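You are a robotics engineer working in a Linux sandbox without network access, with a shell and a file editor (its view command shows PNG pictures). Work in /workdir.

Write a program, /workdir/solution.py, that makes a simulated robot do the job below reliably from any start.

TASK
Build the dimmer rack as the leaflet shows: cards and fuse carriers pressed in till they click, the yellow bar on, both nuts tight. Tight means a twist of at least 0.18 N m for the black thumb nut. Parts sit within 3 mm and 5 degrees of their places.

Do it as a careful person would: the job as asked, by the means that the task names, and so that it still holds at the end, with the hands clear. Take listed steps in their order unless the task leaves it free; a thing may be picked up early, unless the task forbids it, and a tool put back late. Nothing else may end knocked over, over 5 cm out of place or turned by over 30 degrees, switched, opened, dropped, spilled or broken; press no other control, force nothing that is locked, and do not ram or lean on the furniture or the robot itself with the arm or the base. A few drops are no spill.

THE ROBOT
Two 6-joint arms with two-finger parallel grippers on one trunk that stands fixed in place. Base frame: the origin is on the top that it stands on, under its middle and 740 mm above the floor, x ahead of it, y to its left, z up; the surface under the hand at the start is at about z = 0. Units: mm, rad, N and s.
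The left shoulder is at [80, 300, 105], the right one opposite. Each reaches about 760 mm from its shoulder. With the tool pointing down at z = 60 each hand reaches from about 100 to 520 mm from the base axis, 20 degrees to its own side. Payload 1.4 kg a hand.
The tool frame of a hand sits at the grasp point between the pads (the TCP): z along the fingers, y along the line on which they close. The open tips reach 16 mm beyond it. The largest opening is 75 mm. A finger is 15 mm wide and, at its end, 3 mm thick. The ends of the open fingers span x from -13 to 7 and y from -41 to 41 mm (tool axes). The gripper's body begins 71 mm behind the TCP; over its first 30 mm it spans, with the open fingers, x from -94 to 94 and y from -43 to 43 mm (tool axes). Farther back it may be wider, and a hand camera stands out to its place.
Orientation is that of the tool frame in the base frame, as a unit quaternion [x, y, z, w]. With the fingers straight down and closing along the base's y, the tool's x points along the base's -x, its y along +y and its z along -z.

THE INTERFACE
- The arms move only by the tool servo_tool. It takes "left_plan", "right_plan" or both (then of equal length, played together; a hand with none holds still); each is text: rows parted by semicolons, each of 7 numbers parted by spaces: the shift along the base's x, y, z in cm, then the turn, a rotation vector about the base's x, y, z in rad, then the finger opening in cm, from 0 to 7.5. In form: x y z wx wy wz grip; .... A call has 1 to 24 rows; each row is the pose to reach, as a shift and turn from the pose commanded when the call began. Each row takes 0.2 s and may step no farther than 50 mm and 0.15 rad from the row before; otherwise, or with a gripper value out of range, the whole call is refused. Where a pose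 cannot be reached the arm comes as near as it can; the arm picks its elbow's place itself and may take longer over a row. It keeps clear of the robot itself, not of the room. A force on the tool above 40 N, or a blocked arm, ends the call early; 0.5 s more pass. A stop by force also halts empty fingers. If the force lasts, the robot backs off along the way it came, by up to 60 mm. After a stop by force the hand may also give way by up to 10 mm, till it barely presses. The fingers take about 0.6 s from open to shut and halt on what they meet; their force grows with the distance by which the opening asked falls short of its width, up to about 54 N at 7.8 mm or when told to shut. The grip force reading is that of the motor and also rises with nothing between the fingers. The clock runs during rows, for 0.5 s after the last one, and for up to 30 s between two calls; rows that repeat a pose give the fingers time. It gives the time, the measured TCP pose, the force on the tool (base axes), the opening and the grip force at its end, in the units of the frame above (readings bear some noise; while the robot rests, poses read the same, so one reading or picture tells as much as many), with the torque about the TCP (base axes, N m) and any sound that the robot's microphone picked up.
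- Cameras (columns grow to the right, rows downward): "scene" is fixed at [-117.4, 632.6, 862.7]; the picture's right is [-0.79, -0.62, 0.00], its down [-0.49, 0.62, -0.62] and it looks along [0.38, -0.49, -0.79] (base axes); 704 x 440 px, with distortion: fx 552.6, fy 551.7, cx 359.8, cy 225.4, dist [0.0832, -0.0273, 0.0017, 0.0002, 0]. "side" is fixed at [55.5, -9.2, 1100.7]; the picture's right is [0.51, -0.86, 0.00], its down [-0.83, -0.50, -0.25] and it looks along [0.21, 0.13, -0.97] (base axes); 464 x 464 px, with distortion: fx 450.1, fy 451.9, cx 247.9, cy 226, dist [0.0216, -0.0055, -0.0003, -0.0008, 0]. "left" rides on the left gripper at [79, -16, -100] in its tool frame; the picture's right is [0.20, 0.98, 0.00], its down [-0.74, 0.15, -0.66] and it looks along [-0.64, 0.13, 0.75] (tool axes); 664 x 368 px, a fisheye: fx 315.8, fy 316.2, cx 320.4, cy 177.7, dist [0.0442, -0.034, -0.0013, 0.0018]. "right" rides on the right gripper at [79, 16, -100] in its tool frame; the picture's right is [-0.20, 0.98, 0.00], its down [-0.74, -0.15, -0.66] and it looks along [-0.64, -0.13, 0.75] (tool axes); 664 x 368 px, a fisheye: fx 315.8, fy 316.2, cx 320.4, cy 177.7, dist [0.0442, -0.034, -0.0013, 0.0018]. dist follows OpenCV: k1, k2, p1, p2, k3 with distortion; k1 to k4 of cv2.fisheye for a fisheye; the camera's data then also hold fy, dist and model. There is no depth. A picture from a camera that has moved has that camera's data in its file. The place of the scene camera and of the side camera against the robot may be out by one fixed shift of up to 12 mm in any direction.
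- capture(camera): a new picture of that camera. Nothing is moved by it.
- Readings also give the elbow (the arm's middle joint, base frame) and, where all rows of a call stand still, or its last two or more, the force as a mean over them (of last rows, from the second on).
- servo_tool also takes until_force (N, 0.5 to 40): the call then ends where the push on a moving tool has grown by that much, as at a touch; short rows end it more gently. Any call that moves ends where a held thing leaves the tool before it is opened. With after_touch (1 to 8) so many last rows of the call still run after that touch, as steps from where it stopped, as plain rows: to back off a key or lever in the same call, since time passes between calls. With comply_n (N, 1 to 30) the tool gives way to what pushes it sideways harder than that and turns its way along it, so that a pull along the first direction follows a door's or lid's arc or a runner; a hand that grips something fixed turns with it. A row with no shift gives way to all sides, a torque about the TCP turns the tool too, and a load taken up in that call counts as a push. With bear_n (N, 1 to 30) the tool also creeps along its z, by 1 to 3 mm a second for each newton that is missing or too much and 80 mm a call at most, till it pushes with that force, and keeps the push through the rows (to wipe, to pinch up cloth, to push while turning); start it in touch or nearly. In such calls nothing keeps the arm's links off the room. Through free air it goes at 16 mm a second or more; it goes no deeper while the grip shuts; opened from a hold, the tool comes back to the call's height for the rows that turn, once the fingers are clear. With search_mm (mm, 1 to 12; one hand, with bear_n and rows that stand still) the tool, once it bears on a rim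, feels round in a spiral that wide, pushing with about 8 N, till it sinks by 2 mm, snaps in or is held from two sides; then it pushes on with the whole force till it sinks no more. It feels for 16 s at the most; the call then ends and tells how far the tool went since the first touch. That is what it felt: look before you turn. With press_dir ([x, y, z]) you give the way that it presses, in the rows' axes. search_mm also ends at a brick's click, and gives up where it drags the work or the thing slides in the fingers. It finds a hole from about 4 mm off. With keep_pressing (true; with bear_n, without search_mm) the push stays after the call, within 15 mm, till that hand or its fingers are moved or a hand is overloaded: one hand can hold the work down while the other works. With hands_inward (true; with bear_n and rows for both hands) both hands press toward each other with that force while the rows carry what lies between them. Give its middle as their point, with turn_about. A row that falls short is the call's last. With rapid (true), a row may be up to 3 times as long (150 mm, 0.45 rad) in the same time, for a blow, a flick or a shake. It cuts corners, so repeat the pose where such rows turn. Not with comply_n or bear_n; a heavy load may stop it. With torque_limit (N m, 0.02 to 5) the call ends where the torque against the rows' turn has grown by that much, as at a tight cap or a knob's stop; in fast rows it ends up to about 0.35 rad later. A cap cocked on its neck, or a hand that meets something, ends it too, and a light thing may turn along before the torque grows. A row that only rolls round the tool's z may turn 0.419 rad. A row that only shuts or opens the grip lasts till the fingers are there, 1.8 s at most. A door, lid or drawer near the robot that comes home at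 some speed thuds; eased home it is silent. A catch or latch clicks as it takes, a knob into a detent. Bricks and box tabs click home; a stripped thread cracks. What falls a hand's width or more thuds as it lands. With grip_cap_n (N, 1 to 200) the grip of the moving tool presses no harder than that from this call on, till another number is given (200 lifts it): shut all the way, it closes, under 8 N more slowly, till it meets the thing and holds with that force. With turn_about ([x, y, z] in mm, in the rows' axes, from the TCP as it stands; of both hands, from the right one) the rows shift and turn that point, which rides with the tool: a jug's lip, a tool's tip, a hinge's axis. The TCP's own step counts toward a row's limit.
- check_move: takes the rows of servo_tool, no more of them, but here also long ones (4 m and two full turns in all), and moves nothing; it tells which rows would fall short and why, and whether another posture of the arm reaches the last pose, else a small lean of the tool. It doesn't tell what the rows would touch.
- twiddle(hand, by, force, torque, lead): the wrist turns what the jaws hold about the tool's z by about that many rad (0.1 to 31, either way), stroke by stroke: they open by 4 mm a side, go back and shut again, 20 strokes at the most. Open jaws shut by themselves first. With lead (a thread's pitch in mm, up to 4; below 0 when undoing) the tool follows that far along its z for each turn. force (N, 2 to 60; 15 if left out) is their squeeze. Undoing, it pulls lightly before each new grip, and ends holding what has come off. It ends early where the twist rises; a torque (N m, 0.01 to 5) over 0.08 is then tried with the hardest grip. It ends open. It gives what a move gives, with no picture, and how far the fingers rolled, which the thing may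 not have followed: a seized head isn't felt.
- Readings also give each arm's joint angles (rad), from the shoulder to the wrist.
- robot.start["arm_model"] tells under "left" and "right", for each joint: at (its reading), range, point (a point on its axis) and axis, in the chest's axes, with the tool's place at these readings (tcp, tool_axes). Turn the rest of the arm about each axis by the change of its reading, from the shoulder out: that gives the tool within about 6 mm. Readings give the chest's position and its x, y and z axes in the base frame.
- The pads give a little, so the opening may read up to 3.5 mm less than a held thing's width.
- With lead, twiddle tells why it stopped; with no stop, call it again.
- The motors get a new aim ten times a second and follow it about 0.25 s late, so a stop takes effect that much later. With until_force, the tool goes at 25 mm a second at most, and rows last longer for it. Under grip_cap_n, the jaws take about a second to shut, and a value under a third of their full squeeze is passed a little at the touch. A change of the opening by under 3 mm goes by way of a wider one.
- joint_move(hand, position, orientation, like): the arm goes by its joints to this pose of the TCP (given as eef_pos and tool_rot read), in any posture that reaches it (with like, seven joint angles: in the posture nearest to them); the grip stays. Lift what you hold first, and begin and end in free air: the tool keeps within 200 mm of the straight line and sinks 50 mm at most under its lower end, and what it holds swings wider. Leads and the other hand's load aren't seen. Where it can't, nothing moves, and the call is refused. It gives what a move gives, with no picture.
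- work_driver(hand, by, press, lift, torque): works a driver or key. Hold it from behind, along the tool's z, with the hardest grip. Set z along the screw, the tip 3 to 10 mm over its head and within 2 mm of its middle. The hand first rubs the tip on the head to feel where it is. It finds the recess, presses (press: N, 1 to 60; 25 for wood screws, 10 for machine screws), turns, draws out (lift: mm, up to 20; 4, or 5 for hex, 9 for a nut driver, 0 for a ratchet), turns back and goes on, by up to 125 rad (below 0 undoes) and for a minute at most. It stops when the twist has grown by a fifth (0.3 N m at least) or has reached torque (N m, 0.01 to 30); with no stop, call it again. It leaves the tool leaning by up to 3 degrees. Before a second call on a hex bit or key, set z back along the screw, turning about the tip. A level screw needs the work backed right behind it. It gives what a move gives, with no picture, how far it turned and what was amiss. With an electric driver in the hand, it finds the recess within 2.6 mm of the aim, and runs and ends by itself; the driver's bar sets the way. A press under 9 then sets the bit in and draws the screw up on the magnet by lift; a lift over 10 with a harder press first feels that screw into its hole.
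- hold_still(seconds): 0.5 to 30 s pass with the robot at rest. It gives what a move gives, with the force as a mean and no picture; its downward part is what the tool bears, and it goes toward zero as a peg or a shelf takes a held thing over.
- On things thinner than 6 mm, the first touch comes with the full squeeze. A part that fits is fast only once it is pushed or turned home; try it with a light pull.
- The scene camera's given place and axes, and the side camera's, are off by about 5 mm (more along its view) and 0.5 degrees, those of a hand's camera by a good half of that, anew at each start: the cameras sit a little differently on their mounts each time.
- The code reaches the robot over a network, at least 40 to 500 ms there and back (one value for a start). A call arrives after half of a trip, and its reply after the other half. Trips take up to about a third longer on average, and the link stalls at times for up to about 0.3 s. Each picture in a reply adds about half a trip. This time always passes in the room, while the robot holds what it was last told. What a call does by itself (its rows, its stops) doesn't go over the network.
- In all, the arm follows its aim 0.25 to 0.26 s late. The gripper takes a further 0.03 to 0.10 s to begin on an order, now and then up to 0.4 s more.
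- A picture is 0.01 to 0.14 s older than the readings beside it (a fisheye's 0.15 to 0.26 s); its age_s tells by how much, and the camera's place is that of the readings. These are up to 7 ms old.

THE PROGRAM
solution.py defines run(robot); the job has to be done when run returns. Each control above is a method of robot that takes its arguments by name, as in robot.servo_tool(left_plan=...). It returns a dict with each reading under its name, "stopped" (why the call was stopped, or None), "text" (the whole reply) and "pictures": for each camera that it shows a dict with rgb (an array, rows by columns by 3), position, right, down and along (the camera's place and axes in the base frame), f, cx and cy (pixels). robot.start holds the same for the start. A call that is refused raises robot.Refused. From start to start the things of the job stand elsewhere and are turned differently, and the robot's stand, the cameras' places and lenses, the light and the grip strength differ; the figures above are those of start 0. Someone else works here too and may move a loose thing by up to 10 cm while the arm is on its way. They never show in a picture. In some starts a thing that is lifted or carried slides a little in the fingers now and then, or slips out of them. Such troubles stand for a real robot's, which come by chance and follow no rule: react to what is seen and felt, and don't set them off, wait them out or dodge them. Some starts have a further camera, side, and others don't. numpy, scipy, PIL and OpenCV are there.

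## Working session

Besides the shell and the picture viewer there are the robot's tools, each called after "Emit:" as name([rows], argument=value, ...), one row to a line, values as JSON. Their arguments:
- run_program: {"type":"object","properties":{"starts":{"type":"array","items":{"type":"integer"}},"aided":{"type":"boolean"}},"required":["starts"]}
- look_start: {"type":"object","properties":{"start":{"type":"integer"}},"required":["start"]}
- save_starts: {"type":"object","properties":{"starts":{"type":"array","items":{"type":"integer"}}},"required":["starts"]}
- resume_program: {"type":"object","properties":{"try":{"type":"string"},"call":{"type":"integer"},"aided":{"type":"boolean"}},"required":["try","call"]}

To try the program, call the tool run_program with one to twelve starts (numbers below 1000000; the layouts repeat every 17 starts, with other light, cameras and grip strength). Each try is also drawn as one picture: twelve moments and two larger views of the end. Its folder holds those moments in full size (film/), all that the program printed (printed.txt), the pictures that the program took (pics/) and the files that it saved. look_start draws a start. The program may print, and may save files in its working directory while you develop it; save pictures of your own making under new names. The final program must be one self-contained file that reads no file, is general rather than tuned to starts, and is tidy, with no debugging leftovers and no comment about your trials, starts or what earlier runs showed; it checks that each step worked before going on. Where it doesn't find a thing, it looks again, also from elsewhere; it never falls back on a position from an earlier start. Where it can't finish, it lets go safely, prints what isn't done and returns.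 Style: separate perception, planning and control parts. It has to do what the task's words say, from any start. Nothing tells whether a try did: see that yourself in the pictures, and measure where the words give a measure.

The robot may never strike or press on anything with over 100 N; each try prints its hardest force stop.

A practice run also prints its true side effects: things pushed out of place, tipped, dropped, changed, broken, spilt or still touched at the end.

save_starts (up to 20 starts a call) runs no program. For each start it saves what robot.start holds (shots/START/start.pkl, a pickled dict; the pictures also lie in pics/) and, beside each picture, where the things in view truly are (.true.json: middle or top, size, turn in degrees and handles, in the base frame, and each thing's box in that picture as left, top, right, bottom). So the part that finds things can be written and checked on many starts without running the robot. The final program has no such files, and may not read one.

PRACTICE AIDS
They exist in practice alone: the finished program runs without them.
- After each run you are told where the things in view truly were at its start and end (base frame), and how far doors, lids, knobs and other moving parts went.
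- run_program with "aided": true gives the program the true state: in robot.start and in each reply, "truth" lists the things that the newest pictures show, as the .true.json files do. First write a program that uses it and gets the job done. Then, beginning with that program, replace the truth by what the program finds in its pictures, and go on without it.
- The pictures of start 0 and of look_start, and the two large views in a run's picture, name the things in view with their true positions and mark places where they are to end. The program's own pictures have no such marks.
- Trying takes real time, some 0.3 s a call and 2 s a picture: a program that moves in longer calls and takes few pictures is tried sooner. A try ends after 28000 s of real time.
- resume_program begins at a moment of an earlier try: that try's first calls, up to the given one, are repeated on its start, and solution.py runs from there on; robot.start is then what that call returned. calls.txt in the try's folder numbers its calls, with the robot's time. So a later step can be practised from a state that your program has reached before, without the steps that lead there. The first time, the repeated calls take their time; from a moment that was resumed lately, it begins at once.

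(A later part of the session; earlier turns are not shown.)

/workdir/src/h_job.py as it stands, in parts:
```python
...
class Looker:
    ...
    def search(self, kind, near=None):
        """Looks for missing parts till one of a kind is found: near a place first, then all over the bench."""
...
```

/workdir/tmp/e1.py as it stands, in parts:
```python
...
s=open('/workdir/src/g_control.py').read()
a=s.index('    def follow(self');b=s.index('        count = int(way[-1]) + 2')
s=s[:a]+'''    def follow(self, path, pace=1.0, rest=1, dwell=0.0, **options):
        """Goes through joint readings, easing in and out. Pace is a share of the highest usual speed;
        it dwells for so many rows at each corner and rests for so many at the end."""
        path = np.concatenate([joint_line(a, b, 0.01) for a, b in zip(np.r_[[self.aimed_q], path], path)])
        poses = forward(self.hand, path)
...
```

```bash
cd /workdir && cat src/j_fit.py | cut -c1-200
```

```text
# =====================================================================================
# The job, part 3: fitting the parts
# =====================================================================================

PRESS_FORCES = (7.0, 12.0, 16.0, 20.0, 24.0, 27.0)
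PITCH, RUN_SQUEEZE = 1.0, 35.0
SEATED_TORQUE, TIGHT_TORQUE, NUT_STIFFNESS = 0.15, 0.28, 0.7


class Place:
    """Where a part belongs. Above that: where it meets the rim of its hole, and where it rests before it is pressed or
    screwed home. Also the room that a hand takes there."""

    def __init__(self, name, kind, at, rim, rest):
        self.name, self.kind, self.T, self.rim, self.rest = name, kind, shift(*at), rim, rest
        self.leeway = Leeway(rim + 9.0, FINGER_PLAY, 14.0) if kind == "nut" else Leeway(rim + 14.0, 6.0, 35.0)

    def offset(self, T):
        """How far the top of a part is beside this place at the most, and how far above it."""
        top = SHAPES[self.kind].high[:, 2].max()
        ends = np.array([(0.0, y, top) for _, y in STUDS] if self.kind == "bar" else [(0.0, 0.0, top)])
        points = apply(T, ends) - self.T[:3, 3]
        return np.linalg.norm(abs(points[:, :2]) - abs(ends[:, :2]), axis=1).max(), points[:, 2].max() - top

    def holds(self, T):
        """Whether a part at a pose has gone into this place, if not all the way."""
        beside, above = self.offset(T)
        return (beside < 4 and above < min(self.rest + 8, self.rim - 1) and T[2, 2] > 0.97
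                and (self.kind not in CARDS or T[0, 0] > 0.9))


def slot(number, kind):
    return Place("the %s in slot %d" % (kind, number), kind, (SLOT_X, SLOT_Y[number - 1], SEAT_Z),
                 GUIDE_TOP - SEAT_Z - 8, 6.5)


STEPS = [[slot(3, "control card"), slot(1, "power card")],
         [slot(number, "triac card") for number in (2, 4, 5)],
         [Place("fuse carrier %d" % (k + 1), "fuse carrier", (x, y, SOCKET_TOP - 22), 22.0, 6.5)
          for k, (x, y) in enumerate(SOCKETS)],
         [Place("the bar", "bar", (STUDS[0][0], 0, RACK_TOP), STUD_TOP - RACK_TOP, 0.0)],
         [Place("nut %d" % (k + 1), "nut", (x, y, RACK_TOP + 10.5), STUD_TOP - RACK_TOP - 10.5, 6.0)
          for k, (x, y) in enumerate(STUDS)]]
PLACES = [place for step in STEPS for place in step]


class Fitter(Handler):
    """Brings held parts into their places and makes them fast."""

    def views(self, arm, hands):
        views = [self.scene.look(hand) for hand in hands]
        return [view for view in views if view.sighting or view.hand == arm.hand]

    def height(self, arm, place):
        return place.offset(self.scene.pose_of(arm.load))[1]

    def hover(self, arm, T, hands):
        """Holds a part still at a pose, as the cameras see it."""
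        for _ in range(3):
            arm.centre(T @ inv(arm.hold))
            self.check_hold(arm, self.views(arm, hands), 1.0, 0.03)
            off = apply(inv(T) @ self.scene.pose_of(arm.load), arm.load.body.corners) - arm.load.body.corners
            log('      hover', six(inv(T) @ self.scene.pose_of(arm.load)) * [1, 1, 1, 57, 57, 57])  # DEV
            if np.abs(off).max() < 1.8:
                break

    def enter(self, arm, place, T, hands, radius):
        """Feels the part into its hole and down to where it rests. Tells whether it has got there."""
        def tool_at(height):
            return moved(T, height * EZ) @ inv(arm.hold)

        if place.kind not in CARDS:
            arm.stir(tool_at(place.rim), 5.0, radius, 1 / STUDS[0][1] if place.kind == "bar" else 0.0)
        arm.line(tool_at(max(place.rim - 11, place.rest - 2)), 15.0)
        log('      entered', place.offset(self.scene.pose_of(arm.load)), 'rim', place.rim, 'F', arm.force, true_near(arm))  # DEV
        if place.kind == "nut":
            self.check_hold(arm, self.views(arm, hands), 1.0, 0.03)
            beside, above = place.offset(self.scene.pose_of(arm.load))
            log('      nut seen', beside, above)  # DEV
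            return beside < 1.8 and above < place.rest + 2
        if self.height(arm, place) > place.rim - 6:
            return False
        arm.line(tool_at(place.rest + 8), 40.0, until_force=10)
        arm.stir(tool_at(place.rest + 3), 5.0, 1.0, 0.0)
        log('      rests', place.offset(self.scene.pose_of(arm.load)), 'F', arm.force, true_near(arm))  # DEV
        return self.height(arm, place) < place.rest + 7

    def press(self, arm, part):
        """Bears down on a part, harder and harder till it clicks."""
        clicks = arm.clicks
        for force in PRESS_FORCES[:1 if part.kind == "bar" else None]:
            stopped = arm.push(force)
            log('      pressed', force, (0, arm.tool[2, 3]), 'F', arm.force, true_near(arm))  # DEV
            if stopped or arm.clicks > clicks:
                break
        if not stopped:
            arm.push(force / 3)
        arm.push(0.0)
        part.clicked |= arm.clicks > clicks

    def fit(self, route):
        scene, arm, part, place = self.scene, self.arms[route.hand], route.part, route.place
        T, hands = route.tool @ arm.hold, [arm.hand]

        def look():
            views = self.watch(arm, place)
            hands.extend(view.hand for view in views)
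            return views + [scene.look(arm.hand)]

        self.carry(arm, moved(route.tool, place.leeway.rise * EZ), look)
        try:
            for radius in (2.5, 2.5, 4.0, 3.0):
                self.hover(arm, moved(T, (place.rim + 5) * EZ), hands)
                if self.enter(arm, place, T, hands, radius):
                    break
                arm.line(moved(T, (place.rim + 7) * EZ) @ inv(arm.hold), 25.0)
            else:
                part.bad_grips.append(inv(arm.hold))
                arm.held_by = (arm.held_by[0], False)
                raise Trouble("%s doesn't go in" % place.name)
        except Trouble:
            arm.line(moved(T, place.leeway.rise * EZ) @ inv(arm.hold), 25.0)
            raise
        if part.kind != "nut":
            self.press(arm, part)
        self.let_go(arm, place.leeway)
        above = self.confirm(part, place, moved(T, place.rest * (not part.clicked) * EZ), self.views(arm, hands))
        part.fast = (part.clicked or part.kind == "bar") and above < 2.5

    def confirm(self, part, place, T, views):
        """Makes sure that a part that has been let go is in its place, about at a pose. Gives its height there."""
        part.T, part.information, part.place = T, spring_at(part.body.middle, 1.5, 0.02), None
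        seen = self.scene.locate(part, views, 2.0, 0.02)
        log('      confirm', place.name, seen, place.offset(part.T), part.clicked, true_near(None, part.T[:3, 3]))  # DEV
        if not seen or not place.holds(part.T):
            raise Trouble("%s hasn't stayed in" % place.name, self.scene.middle_of(part))
        above = place.offset(part.T)[1]
        part.T, part.place = pose(T[:3, :3], apply(place.T, above * (above > 2.5) * EZ)), place
        return above

    def press_home(self, part):
        """Presses a part that is in its place home with the fingertips. If it won't go, it has to be fitted anew."""
        place = part.place
        touch = plan_touch(self.scene.models, part, np.zeros((1, 3)), [0.0], self.scene.things([part]))
        if touch:
            arm = self.arms[touch[0]]
            self.touch(arm, part, touch[1])
            self.press(arm, part)
            arm.line(moved(arm.aimed_tool, TOUCH_RISE * EZ), 40.0)
        T = pose(part.T[:3, :3], place.T[:3, 3]) if part.clicked else part.T
        part.fast = self.confirm(part, place, T, self.look_round([part], 2)) < 2.5 or part.clicked
        if not part.fast:
            part.place, part.stuck = None, True
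            raise Trouble("%s doesn't go home" % place.name)

    def run_down(self, arm, tools, drags):
        """Turns a gripped nut along some tool poses. Tells whether it has met the bar."""
        if arm.follow(arm.joints(tools[1:]), 1.13, torque_limit=SEATED_TORQUE):
            return True
        drags.append(arm.torque[2])
        return drags[-1] - np.median(drags) > SEATED_TORQUE

    def tighten(self, arm, tools, drags):
        """Turns a gripped nut in ever smaller steps. Tells whether the wrist has felt that it is tight."""
        at, twists = 0.0, [0.0, 0.0]
        while min(twists[-2:]) < TIGHT_TORQUE:
            at += np.clip(0.7 * (TIGHT_TORQUE - twists[-1]) / NUT_STIFFNESS, 0.015, 0.2) / STROKE_STEP
            if at > len(tools) - 1 or len(twists) > 30 or not gap_suits(arm.gap, NUT_WIDTH):
                return False
            arm.follow([arm.joints(blend(tools[int(at)], tools[math.ceil(at)], at % 1))], 0.5, rest=2)
            twists.append(arm.torque[2] - np.median(drags))
            log('      twist %.2f at %.2f' % (twists[-1], at * STROKE_STEP), true_near(arm))  # DEV
        return True

    def stroke(self, arm, tools, seated, drags):
        """Grips a nut, runs it down or tightens it, opens and turns back.
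        Tells whether it has had the nut, how far it has turned and whether that is done."""
        arm.settle(tools[0], 1.5, 2)
        arm.grip(0.0, grip_cap_n=200 if seated else RUN_SQUEEZE)
        gripped = gap_suits(arm.gap, NUT_WIDTH)
        done = gripped and (self.tighten if seated else self.run_down)(arm, moved(tools, -1.5 * EZ), drags)
        last = np.argmin(gap_between(tools, arm.tool)[1])
        log('      stroke', 'gap', arm.gap, 'angle', last, 'M', arm.torque, 'F', arm.force, done, true_near(arm))  # DEV
        arm.grip(NUT_WIDTH + FINGER_PLAY, grip_cap_n=200)
        arm.follow(arm.joints(tools[last::-1]), 1.13)
        return gripped, last * STROKE_STEP, done

    def screw(self, part):
        """Runs a nut down its stud, stroke by stroke, and tightens it."""
        scene, place = self.scene, part.place
        hand, tools = plan_strokes(scene.models, place, scene.things([part]))
        arm, height, middle = self.arms[hand], place.offset(part.T)[1], len(tools) // 2
        sunk = PITCH * STROKE_STEP * np.arange(len(tools))[:, None] / (2 * math.pi)
        log('   strokes', hand, len(tools), tools[0][:3, 2], true_near(None, part.T[:3, 3]))  # DEV
        self.park(self.arms[other_hand(hand)])
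        self.travel_to(arm, moved(tools[middle], (height + place.leeway.back) * EZ), NUT_WIDTH + FINGER_PLAY)
        scene.look(hand)
        arm.line(moved(tools[middle], height * EZ), 30.0, until_force=12)
        arm.follow(arm.joints(moved(tools[middle::-1], height * EZ)))
        gripped, seated, tight, drags, left = True, False, False, [0.05], 2 * math.pi * (height + 3) / PITCH
        while gripped and left > 0 and not tight:
            gripped, angle, done = self.stroke(arm, moved(tools, (height - sunk) * EZ), seated, drags)
            seated, tight = done, seated and done
            left, height = left - max(angle, 1.0), max(height - PITCH * angle / (2 * math.pi), 0.0)
        arm.follow(arm.joints(moved(tools[:middle + 1], height * EZ)))
        arm.line(moved(arm.aimed_tool, place.leeway.back * EZ), 40.0)
        above = self.confirm(part, place, moved(place.T, height * EZ), [scene.look(hand)])
        part.fast = tight and above < 2.5
        if left <= 0 and above > place.rest - 1.5:
            part.place, part.stuck = None, True
        if not part.fast:
            raise Trouble("%s isn't tight yet" % place.name)
```

```bash
cd /workdir && sed -n 190,198p src/b_shapes.py; sed -n 25,75p src/f_plan2.py; for s in 45 46 34; do grep -h "twist" runs/022_start$s/dev.txt | cut -c1-170 | tail -22; echo; done | head -70
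```

```text
                          cylinder(0, 0, 3.15, (5.5, 22), METAL, sides=12),
                          cylinder(0, 0, 3.15, (0, 5.5), ANY, sides=12, traced=False)], edge_step=2.5),
    "nut": Body([cylinder(0, 0, 12.8, (5, 14.95), BLACK, sides=20), cylinder(0, 0, 7, (0.05, 5), BLACK, sides=12),
                 cylinder(0, 0, 3.3, (0, 15), HOLE, sides=12)], edge_step=2.5),
    "bar": Body([box((-7, 7), (-118, 118), (0, 10), YELLOW)]
                + [cylinder(0, y, 3.5, (-0.05, 10.05), HOLE, sides=12) for _, y in STUDS]),
}
CARDS, ROUND = ("power card", "control card", "triac card"), ("fuse carrier", "nut")
KIT = {"control card": 1, "power card": 1, "triac card": 3, "bar": 1, "fuse carrier": 3, "nut": 2}


def grip_sites(kind):
    """Where the fingers may close: middle, line of closing, width, way in, angles off that way,
    how far the tips pass the middle, cost, and whether the part can be fitted in this grip."""
    if kind == "fuse carrier":
        return [((0, 0, 31), EY, 16.0, -EZ, fan(0, 180, 7.5), (2, 4.5, 7), 0.0, True),
                ((0, 0, 12), EY, 7.0, -EZ, fan(60, 180, 15), (3, 5), 0.8, False)]
    if kind == "nut":
        return [((0, 0, 10), EY, NUT_WIDTH, -EZ, fan(0, 15, 7.5), (4, 6), 0.0, True),
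                ((0, 0, 10), EY, NUT_WIDTH, -EZ, fan(30, 180, 15), (3, 5.5), 0.2, False)]
    if kind == "bar":
        return ([((0, y, 5), EX, 14.0, -EZ, fan(-50, 50), (0, 2.5), abs(y) / 40, True) for y in (-30, -15, 0, 15, 30)]
                + [((0, y, 5), EZ, 10.0, EX, fan(-180, 150, 30), (3,), 1.0, False) for y in (-30, 30)])
    sites = [(HANDLE + x * EX, EY, 2 * HANDLE_HALF[1], -EZ, fan(-90, 90), (2, 4, 6, 9), abs(x) / 40, True)
             for x in (-8, 0, 8)]
    sites.append((HANDLE, EX, 2 * HANDLE_HALF[0], -EZ, fan(-90, 90), (3, 6, 9), 0.6, True))
    from_behind = np.r_[fan(-130, -90), fan(90, 130)]
    sites.append((HANDLE + 7 * EZ, EX, 2 * HANDLE_HALF[0], -EZ, from_behind, (3, 6), 1.0, False))
    for side in (1, -1):
        sites += [((x, 7 * side, 79), EZ, 2.0, -side * EY, fan(-45, 45, 15), (1, 3.5), 0.6, False)
                  for x in (-42, -26, 45)]
        sites += [((43 * side, 0, z), EY, 2.0, -side * EX, fan(-60, 60, 15), (4, 10), 0.7, False)
                  for z in (20, 40, 60)]
    return sites + [((x, 0, 15), EY, 2.0, EZ, fan(-45, 45, 15), (5,), 0.9, False) for x in (24, 40)]


class Grips:
    """Grips on a kind of part: the tool's pose in the part's axes, width, cost, and fitness for the last step."""

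    def __init__(self, kind, T, width, cost, fits):
        self.kind, self.T, self.width, self.cost, self.fits = kind, T, width, cost, fits
        turns = {"bar": 2, "fuse carrier": 24, "nut": 24}.get(kind, 1)
        self.symmetry = spin(EZ, np.arange(turns) * 2 * math.pi / turns)

    @classmethod
    def of(cls, kind):
        """All grips in which the gripper can come in without touching the part."""
        rows = []
        for middle, line, width, way, angles, depths, cost, fits in grip_sites(kind):
            for angle in angles:
                z = rot(line * angle) @ way
                rows += [(pose(frame(z, side * line), middle + (depth - REACH) * z), width,
                          cost + 0.06 * (max(depths) - depth), fits and abs(angle) < 1.2)
                         for depth in depths for side in (1, -1)]
        grips = cls(kind, *(np.array(column) for column in zip(*rows)))
        grips.cost += 0.8 * ~grips.clear(2.5, pose(p=[(4, 0, 3), (-4, 0, 3), (0, 0, 5)]))
        tolerant = grips.clear(2.5, pose(p=[(0, 0, 3), (2, 0, 1), (-2, 0, 1)]))
        return grips.some(tolerant & grips.clear(FINGER_PLAY, WAY_IN))

    def some(self, which):
[2315 c575 v148 cpu139]       twist 0.13 at 0.20 ('black', [307.0, -81.0, 121.0], 138.0, 0)
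[2322 c576 v148 cpu139]       twist 0.20 at 0.35 ('black', [307.0, -81.0, 121.0], 131.0, 0)
[2327 c577 v148 cpu139]       twist 0.27 at 0.43 ('black', [307.0, -81.0, 121.0], 127.0, 0)
[2331 c578 v148 cpu139]       twist 0.20 at 0.45 ('black', [307.0, -81.0, 121.0], 126.0, 0)
[2335 c579 v148 cpu139]       twist 0.34 at 0.53 ('black', [307.0, -81.0, 121.0], 122.0, 0)
[2338 c580 v148 cpu139]       twist 0.33 at 0.54 ('black', [307.0, -81.0, 121.0], 121.0, 0)
[2787 c680 v160 cpu143]       twist 0.22 at 0.20 ('black', [306.0, -289.0, 121.0], -133.0, 0)
[2792 c681 v160 cpu143]       twist 0.14 at 0.26 ('black', [306.0, -289.0, 121.0], -136.0, 0)
[2797 c682 v160 cpu143]       twist 0.20 at 0.40 ('black', [306.0, -289.0, 121.0], -143.0, 0)
[2803 c683 v160 cpu143]       twist 0.36 at 0.48 ('black', [306.0, -289.0, 121.0], -147.0, 0)
[2808 c684 v160 cpu143]       twist 0.35 at 0.50 ('black', [306.0, -289.0, 121.0], -148.0, 0)

[2509 c623 v156 cpu97]       twist 0.09 at 0.20 ('black', [307.0, 119.0, 121.0], 120.0, 0)
[2516 c624 v156 cpu97]       twist 0.19 at 0.39 ('black', [307.0, 119.0, 121.0], 110.0, 0)
[2522 c625 v156 cpu97]       twist 0.23 at 0.48 ('black', [307.0, 119.0, 121.0], 107.0, 0)
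[2528 c626 v156 cpu97]       twist 0.34 at 0.53 ('black', [307.0, 119.0, 121.0], 105.0, 0)
[2534 c627 v156 cpu97]       twist 0.26 at 0.55 ('black', [307.0, 119.0, 121.0], 104.0, 0)
[2540 c628 v156 cpu97]       twist 0.29 at 0.57 ('black', [307.0, 119.0, 121.0], 103.0, 0)
[2544 c629 v156 cpu97]       twist 0.31 at 0.58 ('black', [307.0, 119.0, 121.0], 103.0, 0)
[3082 c740 v172 cpu102]       twist 0.13 at 0.20 ('black', [306.0, -89.0, 121.0], -78.0, 0)
[3090 c741 v172 cpu102]       twist 0.15 at 0.35 ('black', [306.0, -89.0, 121.0], -82.0, 0)
[3098 c742 v172 cpu102]       twist 0.20 at 0.48 ('black', [306.0, -89.0, 121.0], -87.0, 0)
[3104 c743 v172 cpu102]       twist 0.29 at 0.56 ('black', [306.0, -89.0, 121.0], -91.0, 0)
[3109 c744 v172 cpu102]       twist 0.32 at 0.58 ('black', [306.0, -89.0, 121.0], -91.0, 0)

[2214 c566 v143 cpu104]       twist 0.11 at 0.20 ('black', [307.0, 219.0, 121.0], 83.0, 0)
[2219 c567 v143 cpu104]       twist 0.23 at 0.37 ('black', [307.0, 219.0, 121.0], 75.0, 0)
[2223 c568 v143 cpu104]       twist 0.35 at 0.42 ('black', [307.0, 219.0, 121.0], 72.0, 0)
[2226 c569 v143 cpu104]       twist 0.31 at 0.44 ('black', [307.0, 219.0, 121.0], 72.0, 0)
[2785 c696 v156 cpu146]       twist 0.11 at 0.20 ('black', [307.0, 11.0, 121.0], 27.0, 0)
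[2790 c697 v156 cpu146]       twist 0.15 at 0.37 ('black', [307.0, 11.0, 121.0], 23.0, 0)
[2795 c698 v156 cpu146]       twist 0.24 at 0.50 ('black', [307.0, 11.0, 121.0], 17.0, 0)
[2798 c699 v156 cpu146]       twist 0.27 at 0.54 ('black', [307.0, 11.0, 121.0], 16.0, 0)
[2802 c700 v156 cpu146]       twist 0.26 at 0.56 ('black', [307.0, 11.0, 121.0], 15.0, 0)
[2806 c701 v156 cpu146]       twist 0.27 at 0.58 ('black', [307.0, 11.0, 121.0], 14.0, 0)
[2811 c702 v156 cpu146]       twist 0.34 at 0.59 ('black', [307.0, 11.0, 121.0], 14.0, 0)
[2815 c703 v156 cpu146]       twist 0.33 at 0.61 ('black', [307.0, 11.0, 121.0], 13.0, 0)
```

```bash
cd /workdir && ls runs/024_start102/pics | head -12; ls runs/024_start102/pics | tail -8; python3 - <<'E'
import glob,cv2,numpy as np
fs=sorted(glob.glob('runs/024_start102/pics/*.png'))
sc=[]
for f in fs:
    im=cv2.imread(f); h=cv2.cvtColor(im,cv2.COLOR_BGR2HSV)
    m=(h[...,0]>18)&(h[...,0]<32)&(h[...,1]>150)&(h[...,2]>110)
    sc.append((int(m.sum()),f))
sc.sort(reverse=True)
print(sc[:12])
E
```

```text
000_left.json
000_left.png
000_right.json
000_right.png
000_scene.json
000_scene.png
000_side.json
000_side.png
007_left.json
007_left.png
011_left.json
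011_left.png
646_right.json
646_right.png
647_left.json
647_left.png
652_left.json
652_left.png
740_left.json
740_left.png
[(6506, 'runs/024_start102/pics/495_left.png'), (6389, 'runs/024_start102/pics/487_left.png'), (6151, 'runs/024_start102/pics/489_left.png'), (6147, 'runs/024_start102/pics/481_left.png'), (5877, 'runs/024_start102/pics/492_left.png'), (5794, 'runs/024_start102/pics/507_left.png'), (5685, 'runs/024_start102/pics/740_left.png'), (4852, 'runs/024_start102/pics/619_left.png'), (4828, 'runs/024_start102/pics/652_left.png'), (4592, 'runs/024_start102/pics/472_left.png'), (4409, 'runs/024_start102/pics/544_left.png'), (4261, 'runs/024_start102/pics/030_left.png')]
```

```bash
cd /workdir && python3 - <<'E'
import cv2,numpy as np
ims=[cv2.imread('runs/024_start102/pics/%s.png'%n) for n in ('472_left','495_left','507_left','740_left')]
im=np.vstack([np.hstack(ims[:2]),np.hstack(ims[2:])])
cv2.imwrite('tmp/a.png',im)
im=cv2.imread('start0/pics/000_scene.png'); print(im.shape)
E
```

```text
(440, 704, 3)
```

View /workdir/tmp/a.png

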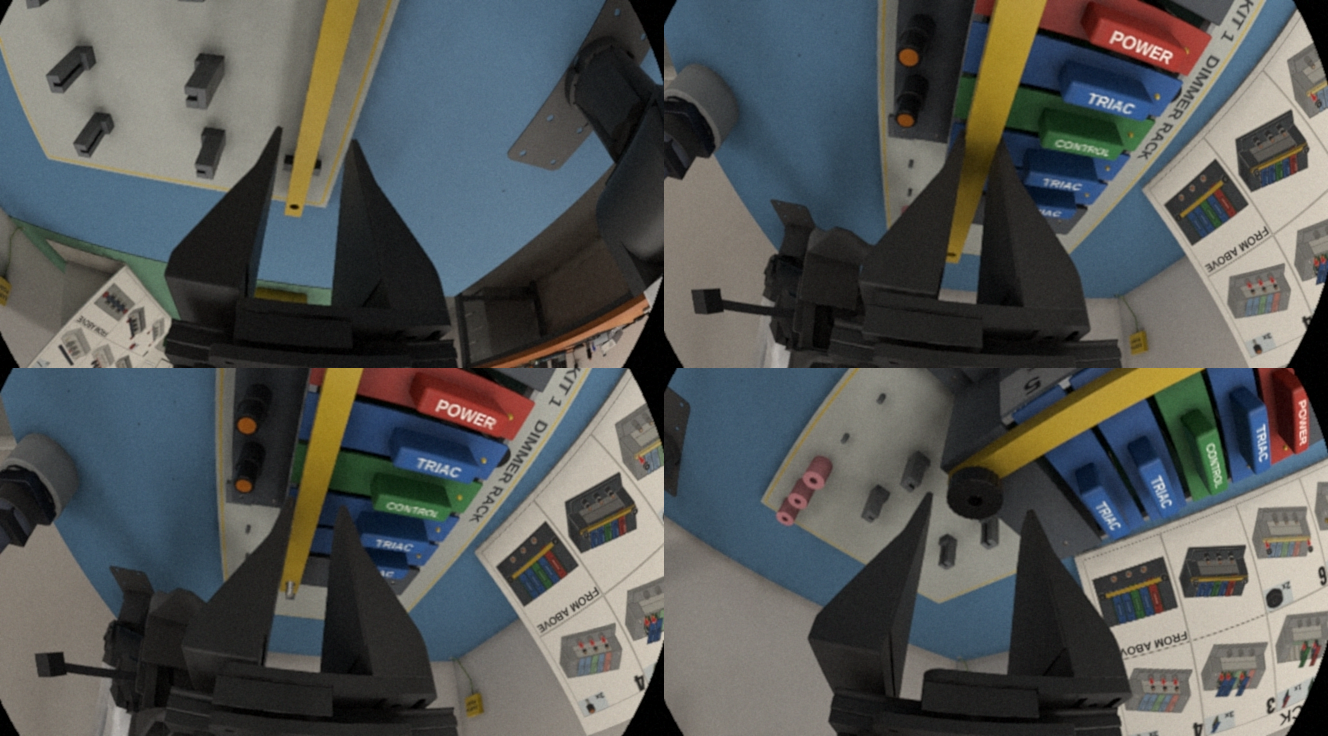

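```bash
cd /workdir && sed -n 75,300p src/f_plan2.py | cut -c1-170
```

```text
    def some(self, which):
        return Grips(self.kind, self.T[which], self.width[which], self.cost[which], self.fits[which])

    def clear(self, play, offsets):
        """In which grips the fingers miss the part when they are so much wider than it and at some offsets."""
        free = np.ones(len(self.T), bool)
        for width in np.unique(self.width):
            balls, tools = gripper_balls(None, width + play), self.T[self.width == width] @ offsets[:, None]
            room = SHAPES[self.kind].distance(apply(tools, balls[:, :3])) - balls[:, 3]
            free[self.width == width] = room.min(axis=(0, 2)) > 0.5
        return free

    def askew(self, angle):
        """These grips with the fingers coming in askew, so that the part lines up with them only as they close."""
        turn = shift(z=PAD_Z) @ spin(EX, angle) @ shift(z=-PAD_Z - 6 * abs(angle))
        grips = Grips(self.kind, self.T @ turn, self.width, self.cost + 4 * abs(angle), self.fits)
        grips.cost[~grips.clear(CRAMPED.play, WAY_IN) | ((self.width + 10) * abs(angle) > 11.5)] = np.inf
        return grips

    def shunning(self, bad):
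        """These grips, at a higher cost for those that are like one of the given ones."""
        cost = self.cost
        for T in bad:
            distance, angle = gap_between(self.symmetry[:, None] @ self.T, T)
            cost = cost + 1.5 * (distance / 15 + angle / 0.4 < 1).any(axis=0)
        return Grips(self.kind, self.T, self.width, cost, self.fits)

    def plus(self, T, width, fits):
        """These grips and, last, one that a hand has now."""
        return Grips(self.kind, np.r_[self.T, [T]], np.r_[self.width, width], np.r_[self.cost, 0],
                     np.r_[self.fits, fits])


GRIPS = {kind: Grips.of(kind) for kind in SHAPES}
OUTLINES = {kind: np.r_[skins[0].points[::2], SHAPES[kind].edge[::3]] for kind, skins in SKINS.items()}


def load_balls(kind, hold):
    return np.c_[apply(hold, OUTLINES[kind]), np.zeros(len(OUTLINES[kind]))]


def strain(margin):
    """The cost of working near a joint's end."""
    return np.where(margin > 0.025, 1.5 * np.exp(-np.maximum(margin, 0) / 0.12), np.inf)


def squeeze(room):
    """The cost of working near an obstacle."""
    return np.where(room > 0.8, 2.0 * np.exp(-np.maximum(room, 0) / 3.0), np.inf)


class Choices:
    """The grips that an arm can have on a part at some poses, coming in along the fingers or from above with it.
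    For each, the cheapest first: number of the grip and of the pose, the tool's pose, and the cost."""

    def __init__(self, model, grips, poses, costs, obstacles, place_costs=0.0, leeway=ROOMY):
        usable, (rise, play, back) = np.flatnonzero(np.isfinite(costs)), leeway
        tools = poses[:, None, None] @ grips.symmetry[:: 1 if len(poses) == 1 else 3][:, None] @ grips.T[usable]
        place, _, grip = (index.ravel() for index in np.indices(tools.shape[:3]))
        tools, grip = tools.reshape(-1, 4, 4), usable[grip]
        balls = gripper_balls(None, 10.0)[::5]
        aloft = (tools[:, 2, :3] @ balls[:, :3].T + tools[:, 2, 3:] - balls[:, 3]).min(axis=1) > 0
        tools, grip, place = tools[aloft], grip[aloft], place[aloft]
        ways = np.concatenate([tools @ backed(np.linspace(0, back, 4))[:, None],
                               [moved(tools, rise * share * EZ) for share in (0, 0.12, 0.5, 1)]])
        cost = (costs[grip] + np.broadcast_to(place_costs, len(poses))[place]
                + strain(model.joints(ways[[0, 3, -1]])[1].min(axis=0)))
        order = np.lexsort((cost, place))
        rank = np.arange(len(order)) - np.searchsorted(place[order], place[order])
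        order = order[(rank < 1200 / len(poses)) & np.isfinite(cost[order])]
        for width in np.unique(grips.width[grip[order]]):
            some = order[grips.width[grip[order]] == width]
            room, extras = np.full(len(some), 15.0), (0, 0, back / 25, back / 12, 0, 0, 0, 2)
            for way, gap, extra in zip(ways, width + np.repeat([play, -1.0], 4), extras):
                live, balls = room > 0.8, gripper_balls(model.hand, gap)
                room[live] = np.minimum(room[live], arm_clearance(
                    model, model.joints(way[some[live]])[0], balls, obstacles, 15.0) - extra)
            cost[some] += squeeze(room)
        order = order[np.isfinite(cost[order])]
        order = order[np.argsort(cost[order])]
        self.grip, self.tool, self.cost = grip[order], tools[order], cost[order]
        self.by_grip, self.by_place = np.full(len(costs), np.inf), np.full(len(poses), np.inf)
        np.minimum.at(self.by_grip, self.grip, self.cost)
        np.minimum.at(self.by_place, place[order], self.cost)

    def tool_for(self, grip):
        return self.tool[np.argmax(self.grip == grip)]


@functools.cache
def skewed_grips(kind, angle):
    return GRIPS[kind].askew(angle)


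class Picks:
    """The ways in which the hands can take a lying part up, with the usual room around it or with less."""

    def __init__(self, models, part, obstacles, leeway):
        x, y, z = min(apply(part.T, part.body.corners), key=lambda corner: corner[2])
        in_rack = abs(x - SLOT_X) < 52 and abs(y) < 80
        self.leeway = leeway._replace(rise=max(leeway.rise, (RACK_TOP + 8 - z) * in_rack))
        variants = [GRIPS[part.kind]] if leeway is ROOMY else [skewed_grips(part.kind, angle) for angle in SKEWS]
        variants = [grips.shunning(part.bad_grips) for grips in variants]
        self.choices = {hand: [Choices(model, grips, part.T[None], grips.cost, obstacles, 0.0, self.leeway)
                               for grips in variants] for hand, model in models.items()}
        self.costs = {hand: np.min([choices.by_grip for choices in self.choices[hand]], axis=0) for hand in HANDS}

    def tool_for(self, hand, grip):
        return min(self.choices[hand], key=lambda choices: choices.by_grip[grip]).tool_for(grip)


def cheapest(costs, count):
    """The numbers of a spread of the lowest costs."""
    order = np.argsort(costs)[:min(np.isfinite(costs).sum(), 5 * count)]
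    return order[np.unique((np.linspace(0, 1, count) ** 1.5 * (len(order) - 1)).astype(int))] if len(order) else order


# How far back and how much wider than the part the taker's fingers are, then the giver's.
HANDOVER_STAGES = ([(0, -1.0, 0, -1.0)] + [(back, FINGER_PLAY, 0, -1.0) for back in (0, 20, BACK_OFF)]
                   + [(0, -1.0, back, FINGER_PLAY) for back in (0, 20, BACK_OFF)])


def crossing_grips(grips, taker, give_costs, take_costs):
    """Pairs of grips that two hands can have at once: cost, both grips, and the taker's pose from the giver's."""
    symmetry, pairs = grips.symmetry[::3] if grips.kind in ROUND else grips.symmetry, []
    for give in cheapest(give_costs, 30):
        takes = cheapest(take_costs, 24)
        relative = (inv(grips.T[give]) @ symmetry[:, None] @ grips.T[takes]).reshape(-1, 4, 4)
        takes, room = np.tile(takes, len(symmetry)), np.full(len(relative), 25.0)
        for width in np.unique(grips.width[takes]):
            for back, play, away, given in HANDOVER_STAGES:
                some, balls = (grips.width[takes] == width) & (room > 3), gripper_balls(taker, width + play)
                things = gripper_things(backed(away), grips.width[give] + given) + [(CAMERA_ARM, backed(away))]
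                room[some] = np.minimum(room[some], ball_clearance(
                    apply(relative[some] @ backed(back), balls[:, :3]), balls[:, 3], things, 25.0))
        costs = give_costs[give] + take_costs[takes] + squeeze(room / 4)
        pairs += [(cost, give, take, X) for cost, take, X in zip(costs, takes, relative) if np.isfinite(cost)]
    return sorted(pairs, key=lambda pair: pair[0])


def find_handover(models, giver, grips, give_costs, take_costs, obstacles, rng):
    """Where one hand passes a part to the other: cost, both grips and both tool poses. None if nowhere."""
    taker, options = other_hand(giver), []
    tools = models[giver].tool(rng.uniform(JOINT_LOW + 0.25, JOINT_HIGH - 0.25, (25000, 6)) * (0.7, 1, 1, 1, 0.85, 1))
    middle = (models[giver].base[:3, 3] + models[taker].base[:3, 3]) / 2 + (290, 0, 255)
    tools = tools[(abs(tools[:, :3, 3] - middle) < (120, 190, 75)).all(axis=1)]
    ends = backed((0, BACK_OFF))[:, None]
    own = strain(models[giver].joints(tools @ ends)[1].min(axis=0))
    for cost, give, take, X in crossing_grips(grips, taker, give_costs, take_costs)[:120]:
        total = cost + own + strain(models[taker].joints(tools @ X @ ends)[1].min(axis=0))
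        options += [(total[k], give, take, tools[k], tools[k] @ X) for k in np.argsort(total)[:5]
                    if np.isfinite(total[k])]
    for option in sorted(options, key=lambda option: option[0])[:150]:
        _, give, take, give_tool, take_tool = option
        give_q = models[giver].joints(give_tool @ ends[:, 0])[0]
        take_q = models[taker].joints(take_tool @ ends[:, 0])[0]
        balls = np.r_[gripper_balls(giver, 20.0), load_balls(grips.kind, inv(grips.T[give]))]
        links = models[giver].things(give_q[0], 0.0)[4:]
        if (arm_clearance(models[giver], give_q, balls, obstacles + models[taker].things(take_q[0], 0.0)[4:]).min() > 25
                and arm_clearance(models[taker], take_q, gripper_balls(taker, 40.0), obstacles + links).min() > 25):
            return option
    return None


RESTING_TURNS = {"power card": (89,), "control card": (81.4,), "triac card": (87,),
                 "fuse carrier": (90,), "nut": (0,), "bar": (0,)}


def resting_poses(kind, obstacles, rng, drop):
    """Poses in which a part can be laid down, with room around it and wholly on the board or on the mat.
    If it may drop by some mm, they are that much higher, and less level."""
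    body, count = SHAPES[kind], 1500
    turns = rot(rng.normal(0, 0.04 * drop, (count, 3))) @ axis_turn(2, rng.uniform(0, 2 * math.pi, count)) @ axis_turn(
        0, np.radians(rng.choice(RESTING_TURNS[kind], count)))
    poses = pose(turns, rng.uniform((-260, -480, 0), (130, 480, 0), (count, 3))) @ shift(*-body.middle)
    points = apply(poses, OUTLINES[kind][::3]) * (1, 1, 0)
    level = np.ptp(np.c_[above_floor(points * (1.05, 1.02, 0)), above_floor(points * (0.95, 0.98, 0))], axis=1) == 0
    roomy = ball_clearance(points + 22 * EZ, np.zeros(points.shape[1]), obstacles, 14.0) > 12
    return moved(poses, np.outer(drop - above_floor(apply(poses, body.corners)).min(axis=1), EZ))[level & roomy][:120]


class Route:
    """How a part gets on: the hand and grip that it starts with, and what that hand does with it next
    ("fit", "lay" or "pass") at which tool pose. For a pass, the other hand's grip and tool pose.
    For a part that still lies, the ways to take it up."""

    def __init__(self, cost, hand, grips, grip, action, tool, take=None, take_tool=None):
        self.cost, self.hand, self.grips, self.grip = cost, hand, grips, grip
        self.action, self.tool, self.take, self.take_tool = action, tool, take, take_tool
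        self.part = self.place = self.picks = None


def plan_route(models, grips, starts, place, obstacles, rng, aside, drop):
    """The cheapest route from grips that the hands can start with (their costs) to a part's place, or only aside
    to where it can be taken up later. None if there is no route."""
    def direct(action, ends, extra):
        totals = {hand: starts[hand] + ends[hand].by_grip + extra for hand in HANDS}
        return [Route(total.min(), hand, grips, total.argmin(), action, ends[hand].tool_for(total.argmin()))
                for hand, total in totals.items() if np.isfinite(total.min())]

    def passed(ends, extra):
        found = {hand: find_handover(models, hand, grips, starts[hand], ends[other_hand(hand)].by_grip, obstacles, rng)
                 for hand in HANDS if np.isfinite(starts[hand].min() + ends[other_hand(hand)].by_grip.min())}
        return [Route(f[0] + extra, hand, grips, f[1], "pass", f[3], f[2], f[4]) for hand, f in found.items() if f]

    def good(bound):
        return any(route.cost < bound for route in routes)

    if not any(np.isfinite(costs.min()) for costs in starts.values()):
        return None
    fit_costs = np.where(grips.fits, grips.cost + 1.2 * np.arccos(-grips.T[:, 2, 2].clip(-1, 1)) ** 4, np.inf)
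    fits = {hand: Choices(model, grips, place.T[None], fit_costs, obstacles, 0.0, place.leeway)
            for hand, model in models.items()}
    routes = [] if aside else direct("fit", fits, 0.0)
    if not aside and not good(HANDOVER_COST + 1.2):
        routes += passed(fits, HANDOVER_COST)
    stations = [] if good(LAY_COST + 2.5) else resting_poses(grips.kind, obstacles, rng, drop)
    if len(stations):
        worth = np.full(len(stations), DEAD_END)
        for hand in HANDS:
            by_other = grips.cost + HANDOVER_COST + fits[other_hand(hand)].by_grip.min() + 1
            onward = np.minimum(fits[hand].by_grip, by_other)
            worth = np.minimum(worth, Choices(models[hand], grips, stations, onward, obstacles).by_place)
        as_taken = {hand: np.where(np.isfinite(starts[hand]), 0, np.inf) for hand in HANDS}
        for costs in (as_taken, dict.fromkeys(HANDS, grips.cost)):
            lays = {hand: Choices(models[hand], grips, stations, costs[hand], obstacles, worth) for hand in HANDS}
```

```bash
cd /workdir && python3 - <<'E'
import glob,re,numpy as np
rows=[]
for f in sorted(glob.glob('runs/022_*/dev.txt')):
    cur=[];pre=None;last=None
    for l in open(f):
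        m=re.search(r"twist (-?[\d.]+) at ([\d.]+) \('black', \[.*?\], (-?[\d.]+)",l)
        s=re.search(r"stroke gap .*?(True|False) \('black', \[.*?\], (-?[\d.]+)",l)
        if m: cur.append([float(x) for x in m.groups()])
        elif s:
            if cur:
                a=np.array(cur); ang=np.degrees(np.unwrap(np.radians(np.r_[last,a[:,2]])))
                d=ang[0]-ang[1:]
                k=np.polyfit(np.radians(d),a[:,0],1) if len(a)>2 and np.ptp(d)>3 else [np.nan,np.nan]
                print(f[9:17],s.group(1),'n',len(a),'turn since seat stop',int(d[-1]),'first %.2f last %.2f'%(a[0,0],a[-2:,0].mean()),'slope %.2f'%k[0])
                rows+= list(zip(np.radians(d-d[-1]),a[:,0]))
                cur=[]
            last=float(s.group(2))
r=np.array(rows);print(np.polyfit(r[:,0],r[:,1],1))
E
grep -h "stroke" runs/022_start34/dev.txt | cut -c1-200 | sed -n 8,16p
```

```text
start34/ True n 4 turn since seat stop 20 first 0.11 last 0.33 slope 1.13
start34/ True n 8 turn since seat stop 23 first 0.11 last 0.34 slope 0.88
start36/ True n 7 turn since seat stop 27 first 0.05 last 0.38 slope 1.00
start36/ True n 7 turn since seat stop 20 first 0.19 last 0.30 slope 0.56
start38/ True n 4 turn since seat stop 21 first 0.16 last 0.31 slope 0.73
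start38/ True n 6 turn since seat stop 24 first 0.16 last 0.30 slope 0.55
start39/ True n 9 turn since seat stop 25 first 0.10 last 0.34 slope 0.72
start39/ True n 7 turn since seat stop 22 first 0.08 last 0.41 slope 1.26
start40/ True n 7 turn since seat stop 21 first 0.10 last 0.32 slope 0.93
start40/ True n 6 turn since seat stop 21 first 0.22 last 0.39 slope 0.85
start43/ True n 7 turn since seat stop 22 first 0.15 last 0.29 slope 0.67
start43/ True n 7 turn since seat stop 20 first 0.17 last 0.33 slope 0.75
start45/ True n 6 turn since seat stop 26 first 0.13 last 0.34 slope 0.69
start45/ True n 5 turn since seat stop 22 first 0.22 last 0.35 slope 0.66
start46/ True n 7 turn since seat stop 26 first 0.09 last 0.30 slope 0.74
start46/ True n 5 turn since seat stop 21 first 0.13 last 0.30 slope 0.80
start47/ True n 7 turn since seat stop 23 first 0.15 last 0.32 slope 0.65
start47/ True n 8 turn since seat stop 26 first 0.12 last 0.40 slope 0.81
start48/ True n 4 turn since seat stop 22 first 0.11 last 0.33 slope 0.92
start48/ True n 8 turn since seat stop 25 first 0.20 last 0.33 slope 0.40
start49/ True n 3 turn since seat stop 18 first 0.12 last 0.29 slope 1.16
start49/ True n 6 turn since seat stop 21 first 0.09 last 0.34 slope 1.03
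start50/ True n 5 turn since seat stop 22 first 0.12 last 0.32 slope 0.79
start50/ True n 9 turn since seat stop 23 first 0.12 last 0.32 slope 0.66
[0.74699318 0.31690382]
[2065 c535 v143 cpu104]       stroke gap 24.0 angle 31 M [-0.1  -0.11  0.03] F [-0.4 -0.7  0.8] False ('black', [307.0, 219.0, 123.0], -55.0, 0)
[2089 c539 v143 cpu104]       stroke gap 24.3 angle 31 M [0.14 0.15 0.05] F [ 1.6 -0.9  1.4] False ('black', [307.0, 219.0, 123.0], 128.0, 0)
[2114 c544 v143 cpu104]       stroke gap 24.3 angle 31 M [0.04 0.05 0.05] F [ 0.7 -0.8  3.7] False ('black', [307.0, 219.0, 122.0], -49.0, 0)
[2135 c548 v143 cpu104]       stroke gap 24.6 angle 31 M [0.03 0.03 0.07] F [ 0.3 -2.3  3.9] False ('black', [307.0, 219.0, 122.0], 133.0, 0)
[2159 c553 v143 cpu104]       stroke gap 24.6 angle 31 M [-0.04  0.1   0.04] F [ 0.7 -0.1  0.3] False ('black', [307.0, 219.0, 121.0], -43.0, 0)
[2184 c557 v143 cpu104]       stroke gap 24.6 angle 31 M [-0.01  0.23  0.01] F [ 1.4 -1.   3.4] False ('black', [307.0, 219.0, 121.0], 141.0, 0)
[2200 c561 v143 cpu104]       stroke gap 24.3 angle 9 M [ 0.07  0.03 -0.03] F [ 1.  -1.6  0.8] True ('black', [307.0, 219.0, 121.0], 92.0, 0)
[2226 c569 v143 cpu104]       stroke gap 24.0 angle 4 M [-0.11 -0.05  0.35] F [ 0.62 -0.99  0.25] True ('black', [307.0, 219.0, 121.0], 72.0, 0)
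[2428 c613 v155 cpu146]    strokes left 28 [ 0.17  0.09 -0.98] ('black', [307.0, 11.0, 127.0], 46.0, 0)
```

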